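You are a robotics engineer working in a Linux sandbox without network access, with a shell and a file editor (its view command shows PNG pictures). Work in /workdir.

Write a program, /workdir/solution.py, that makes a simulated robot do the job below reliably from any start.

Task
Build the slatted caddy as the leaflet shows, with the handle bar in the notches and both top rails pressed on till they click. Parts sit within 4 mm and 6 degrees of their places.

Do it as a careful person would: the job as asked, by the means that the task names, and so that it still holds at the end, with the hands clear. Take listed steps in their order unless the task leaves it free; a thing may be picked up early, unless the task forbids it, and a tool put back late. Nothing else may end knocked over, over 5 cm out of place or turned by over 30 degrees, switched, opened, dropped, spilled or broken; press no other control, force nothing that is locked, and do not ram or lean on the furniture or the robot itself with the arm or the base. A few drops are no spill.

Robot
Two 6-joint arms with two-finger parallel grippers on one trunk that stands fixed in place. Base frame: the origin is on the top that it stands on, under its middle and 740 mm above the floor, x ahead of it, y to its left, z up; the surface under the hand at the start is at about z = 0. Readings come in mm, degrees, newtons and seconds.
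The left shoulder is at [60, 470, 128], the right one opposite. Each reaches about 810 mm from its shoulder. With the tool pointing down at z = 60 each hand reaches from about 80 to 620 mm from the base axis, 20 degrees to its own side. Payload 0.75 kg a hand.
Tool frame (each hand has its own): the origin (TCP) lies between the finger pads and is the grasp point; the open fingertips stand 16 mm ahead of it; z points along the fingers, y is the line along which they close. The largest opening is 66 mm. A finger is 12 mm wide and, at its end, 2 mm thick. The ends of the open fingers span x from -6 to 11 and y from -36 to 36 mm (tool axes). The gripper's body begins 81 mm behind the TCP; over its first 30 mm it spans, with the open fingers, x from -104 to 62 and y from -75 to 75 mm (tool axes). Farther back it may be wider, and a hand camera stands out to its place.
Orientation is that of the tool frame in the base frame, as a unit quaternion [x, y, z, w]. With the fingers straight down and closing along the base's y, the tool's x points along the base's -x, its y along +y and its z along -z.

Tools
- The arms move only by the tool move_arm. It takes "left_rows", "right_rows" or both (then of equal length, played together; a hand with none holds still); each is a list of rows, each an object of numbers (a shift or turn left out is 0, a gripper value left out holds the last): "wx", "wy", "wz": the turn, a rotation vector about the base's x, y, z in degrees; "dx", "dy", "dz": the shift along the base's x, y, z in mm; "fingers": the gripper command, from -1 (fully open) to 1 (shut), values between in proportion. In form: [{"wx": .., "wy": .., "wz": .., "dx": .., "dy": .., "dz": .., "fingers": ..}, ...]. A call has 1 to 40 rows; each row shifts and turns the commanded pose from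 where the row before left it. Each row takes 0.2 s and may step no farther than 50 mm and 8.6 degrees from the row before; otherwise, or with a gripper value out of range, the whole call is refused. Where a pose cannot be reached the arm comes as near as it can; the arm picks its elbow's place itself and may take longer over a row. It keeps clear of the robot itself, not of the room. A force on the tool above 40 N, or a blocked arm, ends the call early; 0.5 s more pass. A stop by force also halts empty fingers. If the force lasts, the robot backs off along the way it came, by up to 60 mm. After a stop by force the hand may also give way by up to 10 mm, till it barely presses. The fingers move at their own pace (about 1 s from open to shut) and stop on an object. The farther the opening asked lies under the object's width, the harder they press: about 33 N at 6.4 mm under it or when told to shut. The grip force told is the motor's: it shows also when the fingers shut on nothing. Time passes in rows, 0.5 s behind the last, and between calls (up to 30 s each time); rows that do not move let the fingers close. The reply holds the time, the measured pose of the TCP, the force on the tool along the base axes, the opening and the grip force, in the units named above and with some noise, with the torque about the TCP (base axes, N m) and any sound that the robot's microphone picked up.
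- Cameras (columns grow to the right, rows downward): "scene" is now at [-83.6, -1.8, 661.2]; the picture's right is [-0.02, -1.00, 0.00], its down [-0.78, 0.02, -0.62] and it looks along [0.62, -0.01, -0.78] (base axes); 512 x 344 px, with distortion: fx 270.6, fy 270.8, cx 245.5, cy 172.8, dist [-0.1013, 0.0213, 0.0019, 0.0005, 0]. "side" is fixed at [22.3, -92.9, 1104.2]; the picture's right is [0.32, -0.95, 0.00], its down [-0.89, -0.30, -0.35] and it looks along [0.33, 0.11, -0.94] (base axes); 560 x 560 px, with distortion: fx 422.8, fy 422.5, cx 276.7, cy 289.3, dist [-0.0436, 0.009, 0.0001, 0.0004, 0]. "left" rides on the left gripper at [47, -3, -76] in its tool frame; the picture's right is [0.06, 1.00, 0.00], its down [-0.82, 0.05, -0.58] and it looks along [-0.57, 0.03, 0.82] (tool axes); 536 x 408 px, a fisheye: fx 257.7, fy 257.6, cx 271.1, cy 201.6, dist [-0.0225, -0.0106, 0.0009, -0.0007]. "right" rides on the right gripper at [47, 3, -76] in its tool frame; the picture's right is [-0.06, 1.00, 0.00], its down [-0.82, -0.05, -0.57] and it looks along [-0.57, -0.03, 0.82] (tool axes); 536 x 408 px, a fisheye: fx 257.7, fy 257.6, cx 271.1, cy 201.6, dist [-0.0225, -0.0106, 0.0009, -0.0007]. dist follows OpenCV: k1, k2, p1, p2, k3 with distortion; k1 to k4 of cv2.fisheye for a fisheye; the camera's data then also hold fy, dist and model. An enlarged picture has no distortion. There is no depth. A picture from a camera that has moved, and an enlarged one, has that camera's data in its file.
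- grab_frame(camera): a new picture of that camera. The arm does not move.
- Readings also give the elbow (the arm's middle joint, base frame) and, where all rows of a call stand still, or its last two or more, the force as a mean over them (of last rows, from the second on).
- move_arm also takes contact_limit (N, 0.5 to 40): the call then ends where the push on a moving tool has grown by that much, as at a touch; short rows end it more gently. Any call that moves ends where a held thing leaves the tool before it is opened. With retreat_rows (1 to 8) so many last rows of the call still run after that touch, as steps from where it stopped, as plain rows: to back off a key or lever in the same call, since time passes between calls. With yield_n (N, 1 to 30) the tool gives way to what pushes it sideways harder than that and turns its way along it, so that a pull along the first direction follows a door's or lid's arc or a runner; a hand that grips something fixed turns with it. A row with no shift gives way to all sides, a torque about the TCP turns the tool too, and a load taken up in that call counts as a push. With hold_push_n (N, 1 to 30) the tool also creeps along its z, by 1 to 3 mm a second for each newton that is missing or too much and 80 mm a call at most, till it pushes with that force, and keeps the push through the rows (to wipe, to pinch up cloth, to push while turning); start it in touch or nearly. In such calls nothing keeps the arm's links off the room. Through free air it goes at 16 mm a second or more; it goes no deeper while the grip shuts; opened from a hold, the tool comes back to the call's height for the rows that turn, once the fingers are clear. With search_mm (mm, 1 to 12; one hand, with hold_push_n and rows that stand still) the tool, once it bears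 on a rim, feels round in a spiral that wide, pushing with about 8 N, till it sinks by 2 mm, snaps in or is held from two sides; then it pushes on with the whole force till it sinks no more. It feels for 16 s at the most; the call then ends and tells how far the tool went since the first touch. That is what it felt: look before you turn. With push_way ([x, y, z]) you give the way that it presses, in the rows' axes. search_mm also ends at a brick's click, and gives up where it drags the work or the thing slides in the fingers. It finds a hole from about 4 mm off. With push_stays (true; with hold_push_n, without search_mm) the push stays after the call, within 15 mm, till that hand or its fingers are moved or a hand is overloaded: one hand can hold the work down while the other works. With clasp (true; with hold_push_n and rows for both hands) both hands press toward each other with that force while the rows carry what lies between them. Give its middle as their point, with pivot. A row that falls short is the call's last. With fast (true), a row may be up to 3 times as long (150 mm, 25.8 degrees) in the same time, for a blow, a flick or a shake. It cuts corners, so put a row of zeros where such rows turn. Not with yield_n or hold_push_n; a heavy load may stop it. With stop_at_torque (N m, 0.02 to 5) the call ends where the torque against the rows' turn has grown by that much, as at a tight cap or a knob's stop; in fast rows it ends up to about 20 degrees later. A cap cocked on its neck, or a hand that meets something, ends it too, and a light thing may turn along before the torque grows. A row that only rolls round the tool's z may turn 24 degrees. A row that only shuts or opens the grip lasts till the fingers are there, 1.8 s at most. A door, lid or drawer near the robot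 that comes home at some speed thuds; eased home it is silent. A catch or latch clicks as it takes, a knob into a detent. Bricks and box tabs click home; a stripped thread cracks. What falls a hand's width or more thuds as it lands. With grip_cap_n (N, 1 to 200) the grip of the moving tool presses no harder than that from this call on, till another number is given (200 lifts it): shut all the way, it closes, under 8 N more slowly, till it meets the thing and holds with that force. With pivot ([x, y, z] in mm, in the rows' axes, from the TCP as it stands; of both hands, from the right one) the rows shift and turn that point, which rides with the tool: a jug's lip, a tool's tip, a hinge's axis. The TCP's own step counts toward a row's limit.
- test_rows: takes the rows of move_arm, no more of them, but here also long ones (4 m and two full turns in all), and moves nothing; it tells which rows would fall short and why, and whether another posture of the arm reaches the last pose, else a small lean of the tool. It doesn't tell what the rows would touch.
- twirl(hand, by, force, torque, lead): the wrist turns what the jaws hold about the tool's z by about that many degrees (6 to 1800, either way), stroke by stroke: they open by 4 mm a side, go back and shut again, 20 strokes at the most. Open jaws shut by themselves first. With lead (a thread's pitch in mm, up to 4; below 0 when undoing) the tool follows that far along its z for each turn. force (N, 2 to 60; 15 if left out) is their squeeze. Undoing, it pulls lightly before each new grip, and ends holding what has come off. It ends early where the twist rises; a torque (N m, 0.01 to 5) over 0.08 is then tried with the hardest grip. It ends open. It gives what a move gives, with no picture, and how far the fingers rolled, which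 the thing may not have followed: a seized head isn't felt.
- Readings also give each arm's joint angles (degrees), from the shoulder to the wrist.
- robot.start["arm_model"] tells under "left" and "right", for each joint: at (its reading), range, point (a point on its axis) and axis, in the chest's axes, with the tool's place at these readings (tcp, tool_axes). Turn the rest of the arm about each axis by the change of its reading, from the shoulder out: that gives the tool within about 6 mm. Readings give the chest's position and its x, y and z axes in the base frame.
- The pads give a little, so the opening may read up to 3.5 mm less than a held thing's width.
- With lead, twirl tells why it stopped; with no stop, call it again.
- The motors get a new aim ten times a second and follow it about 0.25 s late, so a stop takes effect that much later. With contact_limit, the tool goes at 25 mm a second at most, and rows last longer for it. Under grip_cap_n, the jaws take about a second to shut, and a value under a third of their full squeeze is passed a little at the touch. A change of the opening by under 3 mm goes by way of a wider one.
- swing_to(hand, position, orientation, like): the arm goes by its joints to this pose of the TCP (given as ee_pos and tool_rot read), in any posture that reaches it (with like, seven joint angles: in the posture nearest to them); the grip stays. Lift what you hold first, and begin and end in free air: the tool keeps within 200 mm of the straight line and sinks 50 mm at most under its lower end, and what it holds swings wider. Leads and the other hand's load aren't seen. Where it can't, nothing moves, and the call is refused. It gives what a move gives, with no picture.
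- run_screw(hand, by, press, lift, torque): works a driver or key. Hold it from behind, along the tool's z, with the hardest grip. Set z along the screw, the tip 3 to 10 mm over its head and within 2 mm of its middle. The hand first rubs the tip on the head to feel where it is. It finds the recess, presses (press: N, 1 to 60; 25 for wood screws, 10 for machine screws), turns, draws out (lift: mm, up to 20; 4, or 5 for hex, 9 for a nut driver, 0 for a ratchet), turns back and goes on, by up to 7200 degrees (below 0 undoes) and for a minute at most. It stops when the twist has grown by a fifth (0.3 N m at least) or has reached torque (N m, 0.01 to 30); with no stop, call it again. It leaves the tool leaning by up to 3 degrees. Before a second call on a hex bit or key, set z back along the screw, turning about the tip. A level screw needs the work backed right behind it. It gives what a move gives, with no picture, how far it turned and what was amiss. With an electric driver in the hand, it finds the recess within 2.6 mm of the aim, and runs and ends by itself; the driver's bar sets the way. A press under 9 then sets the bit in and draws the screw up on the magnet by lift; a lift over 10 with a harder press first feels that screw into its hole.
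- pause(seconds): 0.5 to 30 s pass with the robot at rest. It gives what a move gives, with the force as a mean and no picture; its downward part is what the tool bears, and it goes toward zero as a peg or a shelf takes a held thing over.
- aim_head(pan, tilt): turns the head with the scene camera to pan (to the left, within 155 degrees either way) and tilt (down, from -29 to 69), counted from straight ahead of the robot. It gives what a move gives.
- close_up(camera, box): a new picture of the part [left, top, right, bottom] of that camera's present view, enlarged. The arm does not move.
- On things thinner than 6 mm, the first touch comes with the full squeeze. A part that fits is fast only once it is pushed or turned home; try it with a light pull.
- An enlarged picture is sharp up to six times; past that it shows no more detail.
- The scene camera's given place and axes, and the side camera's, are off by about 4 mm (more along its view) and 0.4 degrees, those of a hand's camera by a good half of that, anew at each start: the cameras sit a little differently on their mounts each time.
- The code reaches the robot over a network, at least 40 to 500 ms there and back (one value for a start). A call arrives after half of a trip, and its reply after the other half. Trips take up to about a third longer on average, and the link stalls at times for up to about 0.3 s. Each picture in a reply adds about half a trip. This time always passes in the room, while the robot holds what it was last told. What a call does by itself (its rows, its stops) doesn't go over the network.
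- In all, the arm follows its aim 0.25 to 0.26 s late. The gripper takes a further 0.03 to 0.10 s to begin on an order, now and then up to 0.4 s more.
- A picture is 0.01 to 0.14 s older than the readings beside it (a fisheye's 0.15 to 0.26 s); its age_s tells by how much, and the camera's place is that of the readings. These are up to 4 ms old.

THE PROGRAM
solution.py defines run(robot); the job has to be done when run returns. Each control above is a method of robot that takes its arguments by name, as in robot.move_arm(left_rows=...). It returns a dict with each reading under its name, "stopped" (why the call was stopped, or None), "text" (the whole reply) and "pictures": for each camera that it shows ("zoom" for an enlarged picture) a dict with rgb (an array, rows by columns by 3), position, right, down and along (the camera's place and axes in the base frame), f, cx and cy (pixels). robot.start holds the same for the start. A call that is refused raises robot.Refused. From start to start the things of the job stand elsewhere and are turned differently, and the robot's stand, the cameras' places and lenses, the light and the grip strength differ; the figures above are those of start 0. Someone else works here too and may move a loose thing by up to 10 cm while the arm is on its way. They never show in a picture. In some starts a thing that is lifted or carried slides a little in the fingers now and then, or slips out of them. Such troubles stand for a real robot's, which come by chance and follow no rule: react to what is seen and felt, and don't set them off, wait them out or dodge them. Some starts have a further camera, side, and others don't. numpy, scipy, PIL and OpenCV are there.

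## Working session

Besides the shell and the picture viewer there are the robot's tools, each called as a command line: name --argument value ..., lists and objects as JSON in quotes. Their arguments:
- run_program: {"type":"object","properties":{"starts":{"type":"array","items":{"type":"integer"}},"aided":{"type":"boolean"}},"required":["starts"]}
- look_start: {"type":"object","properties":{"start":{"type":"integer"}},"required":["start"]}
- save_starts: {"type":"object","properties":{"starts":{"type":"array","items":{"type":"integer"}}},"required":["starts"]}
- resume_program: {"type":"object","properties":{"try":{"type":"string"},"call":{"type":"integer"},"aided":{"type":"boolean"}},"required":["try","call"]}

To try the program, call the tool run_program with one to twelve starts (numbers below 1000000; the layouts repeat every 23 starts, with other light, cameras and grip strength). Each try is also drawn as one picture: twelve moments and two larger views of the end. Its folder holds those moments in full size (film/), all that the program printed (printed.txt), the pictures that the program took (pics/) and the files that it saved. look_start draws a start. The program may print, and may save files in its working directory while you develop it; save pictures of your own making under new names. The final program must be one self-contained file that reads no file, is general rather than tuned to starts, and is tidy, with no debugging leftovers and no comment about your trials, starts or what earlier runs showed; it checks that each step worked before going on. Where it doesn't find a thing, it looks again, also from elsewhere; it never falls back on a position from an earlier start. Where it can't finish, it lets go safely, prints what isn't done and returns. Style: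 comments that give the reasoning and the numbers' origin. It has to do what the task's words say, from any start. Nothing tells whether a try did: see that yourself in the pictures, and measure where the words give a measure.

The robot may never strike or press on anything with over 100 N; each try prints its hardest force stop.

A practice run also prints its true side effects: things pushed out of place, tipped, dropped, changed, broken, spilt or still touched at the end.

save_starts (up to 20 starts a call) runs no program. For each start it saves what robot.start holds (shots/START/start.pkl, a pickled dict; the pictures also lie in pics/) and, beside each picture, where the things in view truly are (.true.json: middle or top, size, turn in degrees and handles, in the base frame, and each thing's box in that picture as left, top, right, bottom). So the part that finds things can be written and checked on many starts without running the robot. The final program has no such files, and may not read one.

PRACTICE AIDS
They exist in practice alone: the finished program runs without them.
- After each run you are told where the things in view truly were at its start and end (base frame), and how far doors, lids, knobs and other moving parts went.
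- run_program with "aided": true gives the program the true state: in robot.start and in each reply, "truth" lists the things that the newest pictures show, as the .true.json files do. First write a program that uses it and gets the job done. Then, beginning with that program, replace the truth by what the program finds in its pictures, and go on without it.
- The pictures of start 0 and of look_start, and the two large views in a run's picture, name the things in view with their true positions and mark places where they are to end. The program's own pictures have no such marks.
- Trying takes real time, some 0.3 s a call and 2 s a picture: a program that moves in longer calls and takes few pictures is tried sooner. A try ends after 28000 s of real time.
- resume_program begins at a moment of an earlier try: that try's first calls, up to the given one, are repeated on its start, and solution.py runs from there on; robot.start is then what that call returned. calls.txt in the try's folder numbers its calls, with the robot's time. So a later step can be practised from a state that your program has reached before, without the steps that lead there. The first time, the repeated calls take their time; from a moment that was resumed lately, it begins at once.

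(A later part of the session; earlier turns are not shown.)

View /tmp/m1.png

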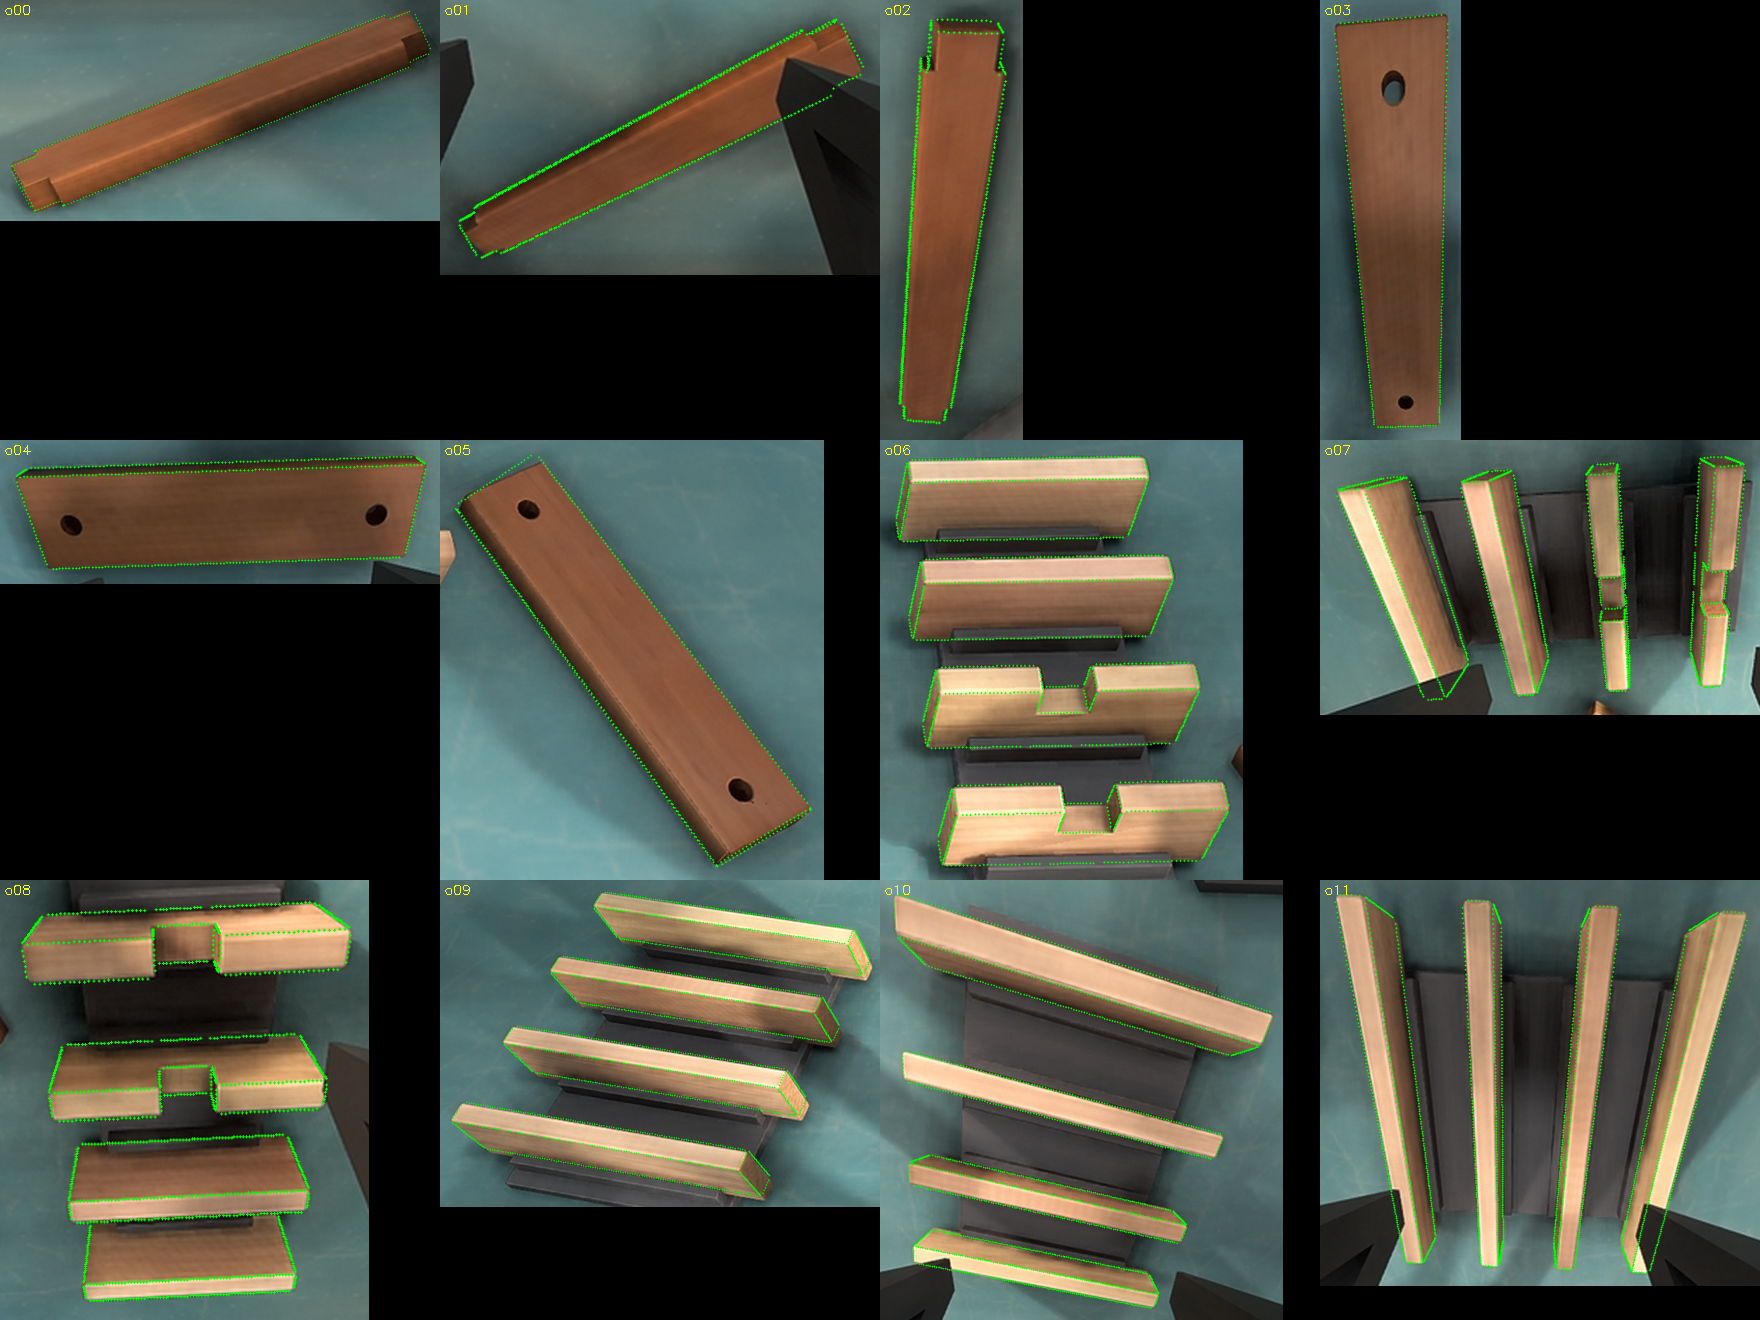

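```bash
cd /workdir && ls -la . dev tools runs && cat dev/exp_common.py && cat dev/vis0.py
```

```text
.:
total 40
drwxr-xr-x  8 agent agent 4096 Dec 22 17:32 .
drwxr-xr-x 22 root  root  4096 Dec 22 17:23 ..
drwxr-xr-x  3 agent agent 4096 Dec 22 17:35 dev
drwxr-xr-x  2 agent agent 4096 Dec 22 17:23 pics
drwxr-xr-x  9 agent agent 4096 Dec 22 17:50 runs
drwxr-xr-x 42 agent agent 4096 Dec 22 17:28 shots
-rw-r--r--  1 agent agent 2173 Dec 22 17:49 solution.py
drwxr-xr-x  3 agent agent 4096 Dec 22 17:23 start0
drwxr-xr-x  2 agent agent 4096 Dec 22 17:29 tools

dev:
total 32
drwxr-xr-x 3 agent agent 4096 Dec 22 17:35 .
drwxr-xr-x 8 agent agent 4096 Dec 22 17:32 ..
drwxr-xr-x 2 agent agent 4096 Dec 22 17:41 __pycache__
-rw-r--r-- 1 agent agent 4104 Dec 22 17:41 exp_common.py
-rw-r--r-- 1 agent agent 9506 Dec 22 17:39 vis0.py

runs:
total 36
drwxr-xr-x 9 agent agent 4096 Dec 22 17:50 .
drwxr-xr-x 8 agent agent 4096 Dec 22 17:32 ..
drwxr-xr-x 4 agent agent 4096 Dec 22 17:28 003_start0
drwxr-xr-x 4 agent agent 4096 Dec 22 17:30 004_start0
drwxr-xr-x 4 agent agent 4096 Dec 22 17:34 005_start0
drwxr-xr-x 4 agent agent 4096 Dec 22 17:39 006_start0
drwxr-xr-x 4 agent agent 4096 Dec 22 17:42 007_start0
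drwxr-xr-x 4 agent agent 4096 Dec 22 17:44 008_start0
drwxr-xr-x 4 agent agent 4096 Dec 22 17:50 009_start0

tools:
total 12
drwxr-xr-x 2 agent agent 4096 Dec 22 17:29 .
drwxr-xr-x 8 agent agent 4096 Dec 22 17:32 ..
-rw-r--r-- 1 agent agent  701 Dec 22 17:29 mont.py
import numpy as np, pickle, os, time
from scipy.spatial.transform import Rotation as Rot
np.set_printoptions(precision=2, suppress=True, linewidth=200)
def Rz(a): return Rot.from_euler('z',a,degrees=True).as_matrix()
def Ry(a): return Rot.from_euler('y',a,degrees=True).as_matrix()
def Rx(a): return Rot.from_euler('x',a,degrees=True).as_matrix()
DOWN=np.diag([-1.,1,-1])
def T(R,p):
    M=np.eye(4); M[:3,:3]=R; M[:3,3]=p; return M
def down(p,yaw,tilt=0,roll=0): return T(Rz(yaw)@DOWN@Ry(tilt)@Rx(roll),p)
SH={'left':np.array([60,470,128.]),'right':np.array([60,-470,128.])}
def fk(h,q):
    s=-1 if h=='left' else 1
    R=Rz(s*q[0])@Ry(q[1]); p=SH[h]+R@[60,0,300]
    R=R@Ry(q[2]); p=p+R@[0,0,300]
    R=R@Rz(-s*-q[3])@Ry(q[4])@Rz(s*q[5])
    return T(R,p+R@[0,0,199.8])
class X:
    def __init__(s,robot):
        s.robot=robot; s.r=robot.start; s.log=[]
        s.cmd={h:s.pose(h) for h in SH}
    def pose(s,h): return T(Rot.from_quat(s.r[h+'_tool_rot']).as_matrix(),s.r[h+'_ee_pos'])
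    def q(s,h): return np.delete(s.r[h+'_joint angles'],2)
    def rows(s,h,poses):
        rows=[]
        for P in poses:
            d=P[:3,3]-s.cmd[h][:3,3]; w=Rot.from_matrix(P[:3,:3]@s.cmd[h][:3,:3].T).as_rotvec(degrees=True)
            rows.append(dict(dx=d[0],dy=d[1],dz=d[2],wx=w[0],wy=w[1],wz=w[2])); s.cmd[h]=P
        return [{k:float(v) for k,v in r.items()} for r in rows]
    def line(s,A,B,step=30,astep=7):
        d=B[:3,3]-A[:3,3]; w=Rot.from_matrix(B[:3,:3]@A[:3,:3].T).as_rotvec()
        n=int(max(1,np.ceil(np.linalg.norm(d)/step),np.ceil(np.degrees(np.linalg.norm(w))/astep)))
        return [T(Rot.from_rotvec(w*k/n).as_matrix()@A[:3,:3],A[:3,3]+d*k/n) for k in range(1,n+1)]
    def go(s,h,P,step=30,fingers=None,**k):
        rows=s.rows(h,s.line(s.cmd[h],P,step))
        if fingers is not None: rows[0]['fingers']=fingers
        for i in range(0,len(rows),40):
            s.r=s.robot.move_arm(**{h+'_rows':rows[i:i+40]},**k)
            if s.r['stopped']: print('STOP',s.r['stopped']); s.cmd[h]=s.pose(h); break
        s.log.append(('go',h,P,s.r))
    def grip(s,h,f,**k):
        s.r=s.robot.move_arm(**{h+'_rows':[{'fingers':f}]},**k); s.log.append(('grip',h,f,s.r))
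    def err(s,h):
        P=s.pose(h); C=s.cmd[h]
        return np.r_[P[:3,3]-C[:3,3],Rot.from_matrix(P[:3,:3]@C[:3,:3].T).as_rotvec(degrees=True)]
    def pic(s,cam,box=None,tag=''):
        r=s.robot.grab_frame(camera=cam) if box is None else s.robot.close_up(camera=cam,box=[float(b) for b in box])
        p=r['pictures'][cam if box is None else 'zoom']; s.log.append(('pic',cam,tag,p,s.r,r.get('truth'),dict(s.cmd))); return p
    def save(s): pickle.dump(s.log,open('log.pkl','wb'))
def proj_raw(p,X):
    X=np.atleast_2d(X); c=(X-p['position'])@np.array([p['right'],p['down'],p['along']]).T
    if p.get('model')=='fisheye':
        r=np.hypot(c[:,0],c[:,1]); t=np.arctan2(r,c[:,2]); k=p['dist']
        td=t*(1+k[0]*t**2+k[1]*t**4+k[2]*t**6+k[3]*t**8); xy=c[:,:2]*(td/np.maximum(r,1e-9))[:,None]
    else:
        xy=c[:,:2]/c[:,2:]
        if 'dist' in p:
            k=p['dist']; r2=(xy**2).sum(1); x,y=xy.T
            g=1+k[0]*r2+k[1]*r2**2+k[4]*r2**3
            xy=np.c_[x*g+2*k[2]*x*y+k[3]*(r2+2*x*x),y*g+k[2]*(r2+2*y*y)+2*k[3]*x*y]
    return xy*[p['f'],p.get('fy',p['f'])]+[p['cx'],p['cy']]
def box_at(p,X,rad):
    uv=proj_raw(p,X)[0]; r=rad*p['f']/np.linalg.norm(X-p['position']); H,W=p['rgb'].shape[:2]
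    return [max(0,uv[0]-r),max(0,uv[1]-r),min(W-1,uv[0]+r),min(H-1,uv[1]+r)]
def dither(x,h,amps):
    C=x.cmd[h]; q=x.q(h).astype(float); F=np.linalg.inv(fk(h,q)); poses=[]
    for i,a in enumerate(amps): poses.append(C@F@fk(h,q+a*(-1)**i*np.array([1,1,-1,1,1,1])))
    x.r=x.robot.move_arm(**{h+'_rows':x.rows(h,poses+[C])})
def ik(h,P,q0):
    q=np.array(q0,float)
    def e(q):
        F=fk(h,q); return np.r_[P[:3,3]-F[:3,3],Rot.from_matrix(P[:3,:3]@F[:3,:3].T).as_rotvec()*200]
    for _ in range(20):
        r=e(q)
        if np.abs(r).max()<1e-4: break
        J=np.array([(r-e(q+1e-3*d))/1e-3 for d in np.eye(6)]).T
        q=q+np.clip(np.linalg.solve(J,r),-15,15)
    return q
# calibration-time vision helpers
import numpy as np, cv2, pickle, itertools
from scipy.spatial.transform import Rotation as Rot
from scipy.optimize import least_squares
from exp_common import *
def se3(v): return T(Rot.from_rotvec(v[3:6],degrees=True).as_matrix(),v[:3])
def inv(M):
    R=M[:3,:3].T; return T(R,-R@M[:3,3])
def ap(M,P): return P@M[:3,:3].T+M[:3,3]
def camT(p):
    R=np.array([p['right'],p['down'],p['along']]).T; u,_,v=np.linalg.svd(R); return T(u@v,p['position'])
def inside(P,B): return ((P[:,None]>B[None,:,0])&(P[:,None]<B[None,:,1])).all(2).any(1)
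class Shape:
    def __init__(s,B,step=3,r=1.0,topo=None):
        B=np.sort(np.array(B,float),axis=1); s.B=B; s.r=r
        if topo is None:
            rows=[]
            for b in range(len(B)):
                for a in range(3):
                    L=B[b,1,a]-B[b,0,a]
                    if L<4: continue
                    n=max(1,int((L-3)/step)); 
                    for i,j in itertools.product((0,1),(0,1)):
                        for f in (np.arange(n)+.5)/n: rows.append((b,a,i,j,(1.5+f*(L-3))/L))
            topo=np.array(rows); s.make(topo)
            k=np.array([inside(s.P+.2*(u*s.n1+v*s.n2),B) for u,v in ((1,-1),(-1,1),(1,1))])
            convex=k.sum(0)==0; concave=(k.sum(0)==2)&k[2]
            topo=np.c_[topo,convex,np.where(concave&k[0],-1,1),np.where(concave&k[1],-1,1)][convex|concave]
        s.topo=topo; s.make(topo); s.convex=topo[:,5]>0
        s.n1=s.n1*np.where(s.convex,1,topo[:,6])[:,None]; s.n2=s.n2*np.where(s.convex,1,topo[:,7])[:,None]
    def make(s,topo):
        b,a,i,j=topo[:,:4].astype(int).T; f=topo[:,4]; B=s.B; I=np.eye(3); a1=(a+1)%3; a2=(a+2)%3
        s.t=I[a]; s.n1=I[a1]*(2*i-1)[:,None]; s.n2=I[a2]*(2*j-1)[:,None]
        s.P=I[a]*(B[b,0,a]*(1-f)+B[b,1,a]*f)[:,None]+I[a1]*B[b,i,a1][:,None]+I[a2]*B[b,j,a2][:,None]
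    def outline(s,eye):
        d=eye-s.P; d/=np.linalg.norm(d,axis=1)[:,None]
        c1=(d*s.n1).sum(1); c2=(d*s.n2).sum(1)
        sil=s.convex&(c1*c2<0); front=np.where(s.convex,(c1>0)|(c2>0),(c1>0)&(c2>0))
        m=np.abs(c2)[:,None]*s.n1+np.abs(c1)[:,None]*s.n2; m/=np.linalg.norm(m,axis=1)[:,None]+1e-9
        m=np.where(sil[:,None],m,(s.n1+s.n2)*.7071)
        P=np.where(s.convex[:,None],s.P+s.r*(m-s.n1-s.n2),s.P)
        return P,m,sil,front,c1,c2
def hidden(P,eye,B):
    d=(eye-P); d[np.abs(d)<1e-9]=1e-9
    a=(B[None,:,0]-P[:,None])/d[:,None]; b=(B[None,:,1]-P[:,None])/d[:,None]
    lo=np.minimum(a,b).max(2); hi=np.maximum(a,b).min(2)
    return ((lo<hi)&(hi>0)&(lo<1)).any(1)
def px(p,Xc): return Xc[:,:2]/np.maximum(Xc[:,2:],1e-3)*p['f']+[p['cx'],p['cy']]
def feat(p):
    if 'F' not in p:
        L=np.log(cv2.GaussianBlur(p['rgb'].astype(np.float32),(0,0),.7)+12)
        p['F']=np.dstack([L.mean(2)*.7,(L[...,0]-L[...,2])*1.0,(L[...,0]-L[...,1])*1.0])
    return p['F']
def visible(p,sh,M):
    eye=inv(M)[:3,3]; P,m,sil,front,c1,c2=sh.outline(eye)
    Xc=ap(M,P); uv=px(p,Xc); H,W=p['rgb'].shape[:2]
    ok=front&(Xc[:,2]>20)&(uv[:,0]>3)&(uv[:,0]<W-4)&(uv[:,1]>3)&(uv[:,1]<H-4)
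    i=np.flatnonzero(ok); i=i[~hidden(sh.P[i]+.3*(sh.n1[i]+sh.n2[i]),eye,sh.B)]
    t=px(p,ap(M,P[i]+.5*sh.t[i]))-uv[i]; ln=np.linalg.norm(t,axis=1); t/=ln[:,None]+1e-9
    n=np.c_[-t[:,1],t[:,0]]; o=px(p,ap(M,P[i]+.5*m[i]))-uv[i]; n*=np.where((n*o).sum(1)<0,-1,1)[:,None]
    return i,uv[i],n,sil[i]
def search(p,uv,n,L,darkmask=True):
    F=feat(p); s=np.arange(-L-2,L+2.01,.5); t=np.c_[n[:,1],-n[:,0]]; prof=0
    for k in (-1.5,0,1.5):
        g=(uv[:,None]+s[None,:,None]*n[:,None]+k*t[:,None]).astype(np.float32)
        prof=prof+cv2.remap(F,g[...,0],g[...,1],cv2.INTER_LINEAR,borderMode=cv2.BORDER_REPLICATE)/3
    G=np.linalg.norm(prof[:,2:]-prof[:,:-2],axis=2); s=s[1:-1]
    pk=np.zeros_like(G); pk[:,1:-1]=np.where((G[:,1:-1]>G[:,:-2])&(G[:,1:-1]>=G[:,2:]),G[:,1:-1],0)
    k=np.clip((np.sqrt(pk)*np.exp(-.5*(s/(L*.8))**2)).argmax(1),1,len(s)-2); r=np.arange(len(k))
    a,b,c=G[r,k-1],G[r,k],G[r,k+1]; off=s[k]+.5*np.clip(.5*(a-c)/np.minimum(a-2*b+c,-1e-6),-1,1)
    return off,pk[r,k]
def draw(p,uv,col=(0,255,0),sc=2,im=None):
    if im is None: im=cv2.resize(p['rgb'][...,::-1].copy(),None,fx=sc,fy=sc,interpolation=cv2.INTER_CUBIC)
    for u in uv: cv2.circle(im,(int(round((u[0]+.5)*sc-.5)),int(round((u[1]+.5)*sc-.5))),1,col,-1)
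    return im
def base_boxes(g):
    px_,py_,w,gw,gdx,gdy,H,h,LX,LY=g
    B=[[(-LX,-LY,0),(LX,LY,h)]]
    for sx in (-1,1):
        for sy in (-1,1):
            def bx(x0,x1,y0,y1): B.append([(sx*(px_+x0),sy*(py_+y0),h),(sx*(px_+x1),sy*(py_+y1),H)])
            bx(-w+gdx,w,-w+gdy,w); bx(-w,-w+gdx,gw,w); bx(gw,w,-w,-w+gdy); bx(-w,-gw,-w,-gw)
    return B
def icp(p,sh,M,Ls=(24,16,10,6,4,3,2,2),extra=None):
    for L in Ls:
        i,uv,n,sil=visible(p,sh,M); off,g=search(p,uv,n,L); tgt=uv+off[:,None]*n
        P=sh.outline(inv(M)[:3,3])[0][i]; w=np.clip(g/.08,0,1)*np.where(sil,1,.5)
        c=P.mean(0); C=T(np.eye(3),c)
        f=lambda v: np.r_[w*((px(p,ap(M@C@se3(v)@inv(C),P))-tgt)*n).sum(1),v*L*.05]
        v=least_squares(f,np.zeros(6),loss='cauchy',f_scale=L/5,max_nfev=15).x; M=M@C@se3(v)@inv(C)
    return M
import json
def loadpic(f):
    p={k:(np.array(v) if isinstance(v,list) else v) for k,v in json.load(open(f[:-4]+'.json')).items()}
    p['rgb']=cv2.imread(f)[...,::-1].copy(); return p
def calib(views,mk,g,free,Ls=(8,6,4,3,2,2,2),step=2,r=1.0,silw=1,crw=.5):
    # views: list of [pic, M]; g: params, last one is bevel radius
    g=np.array(g,float); topo=Shape(mk(g[:-1]),step).topo
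    for L in Ls:
        sh=Shape(mk(g[:-1]),r=g[-1],topo=topo); obs=[]
        for p,M in views:
            i,uv,n,sil=visible(p,sh,M); z=ap(M,sh.P[i])[:,2]; k=max(1,np.median(p['f']/z)/2.5)
            off,gr=search(p,uv,n,L*k); obs.append((i,uv+off[:,None]*n,n,np.clip(gr/.08,0,1)*np.where(sil,silw,crw)/k))
        def f(v):
            gg=g.copy(); gg[free]+=v[:len(free)]; s=Shape(mk(gg[:-1]),r=gg[-1],topo=topo); out=[v*.02]
            for j,((p,M),(i,tgt,n,w)) in enumerate(zip(views,obs)):
                M2=M@se3(v[len(free)+6*j:][:6]); P=s.outline(inv(M2)[:3,3])[0][i]
                out.append(w*((px(p,ap(M2,P))-tgt)*n).sum(1))
            return np.concatenate(out)
        res=least_squares(f,np.zeros(len(free)+6*len(views)),loss='cauchy',f_scale=L/5,max_nfev=12); v=res.x
        g[free]+=v[:len(free)]
        for j,vw in enumerate(views): vw[1]=vw[1]@se3(v[len(free)+6*j:][:6])
        print(L,g,np.median(np.abs(res.fun)))
    return g,Shape(mk(g[:-1]),r=g[-1],topo=topo)
def search2(p,uv,n,L,free):
    # free: outline against something that is not wood
    if 'F2' not in p:
        I=cv2.GaussianBlur(p['rgb'].astype(np.float32),(0,0),.7); S=I.sum(2)+45
        p['F2']=np.dstack([np.log(S)*.6,(1.5*I[...,0]-.75*I[...,1]-.75*I[...,2])/S*3,I.max(2)])
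    F=p['F2']; s=np.arange(-L-2,L+2.01,.5); t=np.c_[n[:,1],-n[:,0]]; prof=0
    for k in (-1.5,0,1.5):
        g=(uv[:,None]+s[None,:,None]*n[:,None]+k*t[:,None]).astype(np.float32)
        prof=prof+cv2.remap(F,g[...,0],g[...,1],cv2.INTER_LINEAR,borderMode=cv2.BORDER_REPLICATE)/3
    D=prof[:,2:]-prof[:,:-2]; s=s[1:-1]
    G=np.where(free[:,None],np.maximum(0,-D[...,1]),np.hypot(D[...,0],D[...,1]))
    pk=np.zeros_like(G); pk[:,1:-1]=np.where((G[:,1:-1]>G[:,:-2])&(G[:,1:-1]>=G[:,2:]),G[:,1:-1],0)
    k=np.clip((np.sqrt(pk)*np.exp(-.5*(s/(L*.8))**2)).argmax(1),1,len(s)-2); r=np.arange(len(k))
    a,b,c=G[r,k-1],G[r,k],G[r,k+1]; off=s[k]+.5*np.clip(.5*(a-c)/np.minimum(a-2*b+c,-1e-6),-1,1)
    dark=prof[...,2].min(1)<45
    return off,pk[r,k]*~dark
def match(p,sh,M,L):
    i,uv,n,sil=visible(p,sh,M); eye=inv(M)[:3,3]; P,m=sh.outline(eye)[:2]; P=P[i]; Q=P+1.2*m[i]
    free=sil&~hidden(Q,2*Q-eye,sh.B) if False else sil&~np.array(hidden2(Q,Q-eye,sh.B))
    off,g=search2(p,uv,n,L,free)
    return i,P,uv+off[:,None]*n,n,np.clip(g/.08,0,1)*np.where(free,1,np.where(sil,.6,.35))
def hidden2(P,d,B):
    d=d.copy(); d[np.abs(d)<1e-9]=1e-9
    a=(B[None,:,0]-P[:,None])/d[:,None]; b=(B[None,:,1]-P[:,None])/d[:,None]
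    lo=np.minimum(a,b).max(2); hi=np.maximum(a,b).min(2)
    return ((lo<hi)&(hi>0)).any(1)
def icp(p,sh,M,Ls=(24,16,10,6,4,3,2,2)):
    for L in Ls:
        i,P,tgt,n,w=match(p,sh,M,L); C=T(np.eye(3),P.mean(0))
        f=lambda v: np.r_[w*((px(p,ap(M@C@se3(v)@inv(C),P))-tgt)*n).sum(1),v*L*.05]
        v=least_squares(f,np.zeros(6),loss='cauchy',f_scale=L/5,max_nfev=15).x; M=M@C@se3(v)@inv(C)
    return M
def calib(views,mk,g,free,Ls=(6,4,3,2,2),step=2):
    g=np.array(g,float); topo=Shape(mk(g[:-1]),step).topo
    for L in Ls:
        sh=Shape(mk(g[:-1]),r=g[-1],topo=topo); obs=[]
        for p,M in views:
            k=max(1,p['f']/M[2,3]/3)
            i,P,tgt,n,w=match(p,sh,M,L*k); obs.append((i,tgt,n,w/k))
        def f(v):
            gg=g.copy(); gg[free]+=v[:len(free)]; s=Shape(mk(gg[:-1]),r=gg[-1],topo=topo); out=[v*.02]
            for j,((p,M),(i,tgt,n,w)) in enumerate(zip(views,obs)):
                M2=M@se3(v[len(free)+6*j:][:6]); P=s.outline(inv(M2)[:3,3])[0][i]
                out.append(w*((px(p,ap(M2,P))-tgt)*n).sum(1))
            return np.concatenate(out)
        res=least_squares(f,np.zeros(len(free)+6*len(views)),loss='cauchy',f_scale=L/5,max_nfev=8); v=res.x
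        g[free]+=v[:len(free)]
        for j,vw in enumerate(views): vw[1]=vw[1]@se3(v[len(free)+6*j:][:6])
        print(L,g,np.median(np.abs(res.fun[res.fun!=0])))
    return g,Shape(mk(g[:-1]),r=g[-1],topo=topo)
def vec(E): return np.r_[E[:3,3],Rot.from_matrix(E[:3,:3]).as_rotvec(degrees=True)]
```

View /workdir/start0/pics/000_scene.png

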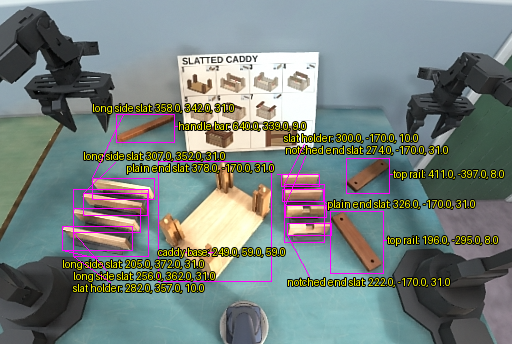

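```bash
cd /workdir && cat tools/mont.py && ls runs/003_start0/pics runs/009_start0/pics runs/005_start0/pics | head -100 && python tools/mont.py /tmp/m1.png 3 1 runs/003_start0/pics/00[4-9]*.png runs/003_start0/pics/01[01]*.png; cat shots/0/pics/000_scene.true.json | head -c 2500
```

```text
import sys, cv2, numpy as np
# usage: mont.py out cols scale files...
out, cols, sc = sys.argv[1], int(sys.argv[2]), float(sys.argv[3])
ims=[]
for f in sys.argv[4:]:
    im=cv2.imread(f)
    im=cv2.resize(im,None,fx=sc,fy=sc,interpolation=cv2.INTER_CUBIC if sc>=1 else cv2.INTER_AREA)
    cv2.putText(im,f.split('/')[-1][:-4],(4,14),cv2.FONT_HERSHEY_SIMPLEX,0.45,(0,255,255),1)
    ims.append(im)
H=max(i.shape[0] for i in ims); W=max(i.shape[1] for i in ims)
ims=[cv2.copyMakeBorder(i,0,H-i.shape[0],0,W-i.shape[1],cv2.BORDER_CONSTANT) for i in ims]
while len(ims)%cols: ims.append(np.zeros_like(ims[0]))
cv2.imwrite(out,np.vstack([np.hstack(ims[r*cols:(r+1)*cols]) for r in range(len(ims)//cols)]))
runs/003_start0/pics:
000_left.json
000_left.png
000_right.json
000_right.png
000_scene.json
000_scene.png
000_side.json
000_side.png
001_zoom.json
001_zoom.png
002_zoom.json
002_zoom.png
003_zoom.json
003_zoom.png
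004_zoom.json
004_zoom.png
005_zoom.json
005_zoom.png
006_zoom.json
006_zoom.png
007_zoom.json
007_zoom.png
008_zoom.json
008_zoom.png
009_zoom.json
009_zoom.png
010_zoom.json
010_zoom.png
011_zoom.json
011_zoom.png

runs/005_start0/pics:
000_left.json
000_left.png
000_right.json
000_right.png
000_scene.json
000_scene.png
000_side.json
000_side.png
004_left.json
004_left.png
005_zoom.json
005_zoom.png
009_left.json
009_left.png
010_zoom.json
010_zoom.png
014_left.json
014_left.png
015_zoom.json
015_zoom.png
019_left.json
019_left.png
020_zoom.json
020_zoom.png
024_left.json
024_left.png
025_zoom.json
025_zoom.png
029_left.json
029_left.png
030_zoom.json
030_zoom.png
034_left.json
034_left.png
035_zoom.json
035_zoom.png
036_zoom.json
036_zoom.png
039_left.json
039_left.png
042_left.json
042_left.png
044_left.json
044_left.png
048_scene.json
048_scene.png

runs/009_start0/pics:
000_left.json
000_left.png
000_right.json
000_right.png
000_scene.json
000_scene.png
000_side.json
000_side.png
024_zoom.json
024_zoom.png
025_zoom.json
025_zoom.png
028_zoom.json
028_zoom.png
029_zoom.json
029_zoom.png
033_zoom.json
033_zoom.png
037_zoom.json
{"time_s": 0.0, "things": [{"name": "caddy base", "centre": [249.0, 59.0, 59.0], "size": [240.0, 164.0, 119.0], "yaw": 142.0, "tilt": 0, "foot_top_z": [0.0, 119.0], "box": [158, 161, 271, 281]}, {"name": "long side slat", "centre": [205.0, 372.0, 31.0], "size": [179.0, 45.0, 12.0], "yaw": -101.0, "tilt": 90, "foot_top_z": [8.0, 53.0], "box": [62, 226, 132, 250]}, {"name": "plain end slat", "centre": [378.0, -170.0, 31.0], "size": [104.0, 45.0, 12.0], "yaw": -90.0, "tilt": 90, "foot_top_z": [8.0, 53.0], "box": [281, 174, 319, 186]}, {"name": "long side slat", "centre": [256.0, 362.0, 31.0], "size": [179.0, 45.0, 12.0], "yaw": -101.0, "tilt": 90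, "foot_top_z": [8.0, 53.0], "box": [73, 208, 140, 232]}, {"name": "plain end slat", "centre": [326.0, -170.0, 31.0], "size": [104.0, 45.0, 12.0], "yaw": -90.0, "tilt": 90, "foot_top_z": [8.0, 53.0], "box": [282, 189, 323, 201]}, {"name": "long side slat", "centre": [307.0, 352.0, 31.0], "size": [179.0, 45.0, 12.0], "yaw": -101.0, "tilt": 90, "foot_top_z": [8.0, 53.0], "box": [83, 193, 147, 215]}, {"name": "notched end slat", "centre": [274.0, -170.0, 31.0], "size": [104.0, 45.0, 12.0], "yaw": -90.0, "tilt": 90, "foot_top_z": [8.0, 53.0], "box": [285, 205, 326, 217]}, {"name": "long side slat", "centre": [358.0, 342.0, 31.0], "size": [179.0, 45.0, 12.0], "yaw": -101.0, "tilt": 90, "foot_top_z": [8.0, 53.0], "box": [92, 178, 154, 199]}, {"name": "notched end slat", "centre": [222.0, -170.0, 31.0], "size": [104.0, 45.0, 12.0], "yaw": -90.0, "tilt": 90, "foot_top_z": [8.0, 53.0], "box": [287, 223, 331, 235]}, {"name": "handle bar", "centre": [640.0, 339.0, 9.0], "size": [212.0, 28.0, 17.0], "yaw": -58.0, "tilt": 0, "foot_top_z": [0.0, 17.0], "box": [116, 114, 174, 142]}, {"name": "top rail", "centre": [196.0, -295.0, 8.0], "size": [40.0, 164.0, 15.0], "yaw": 113.0, "tilt": 0, "foot_top_z": [0.0, 15.0], "box": [330, 211, 383, 273]}, {"name": "top rail", "centre": [411.0, -397.0, 8.0], "size": [40.0, 164.0, 15.0], "yaw": 34.0, "tilt": 0, "foot_top_z": [0.0, 15.0], "box": [346, 158, 389, 193]}, {"name": "slat holder", "centre": [282.0, 357.0, 10.0], "size": [140.0, 200.0, 20.0], "yaw": -101.0, "tilt": 0, "foot_top_z": [0.0, 20.0], "box": [73, 189, 148, 256]}, {"name": "slat holder", "centre": [300.0, -170.0, 10.0], "size": [80.0, 200.0, 20.0], "yaw": -90.0, "tilt": 0, "foot_top_z": [0.0, 20.0], "box": [284, 184, 324, 242]}]}
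```

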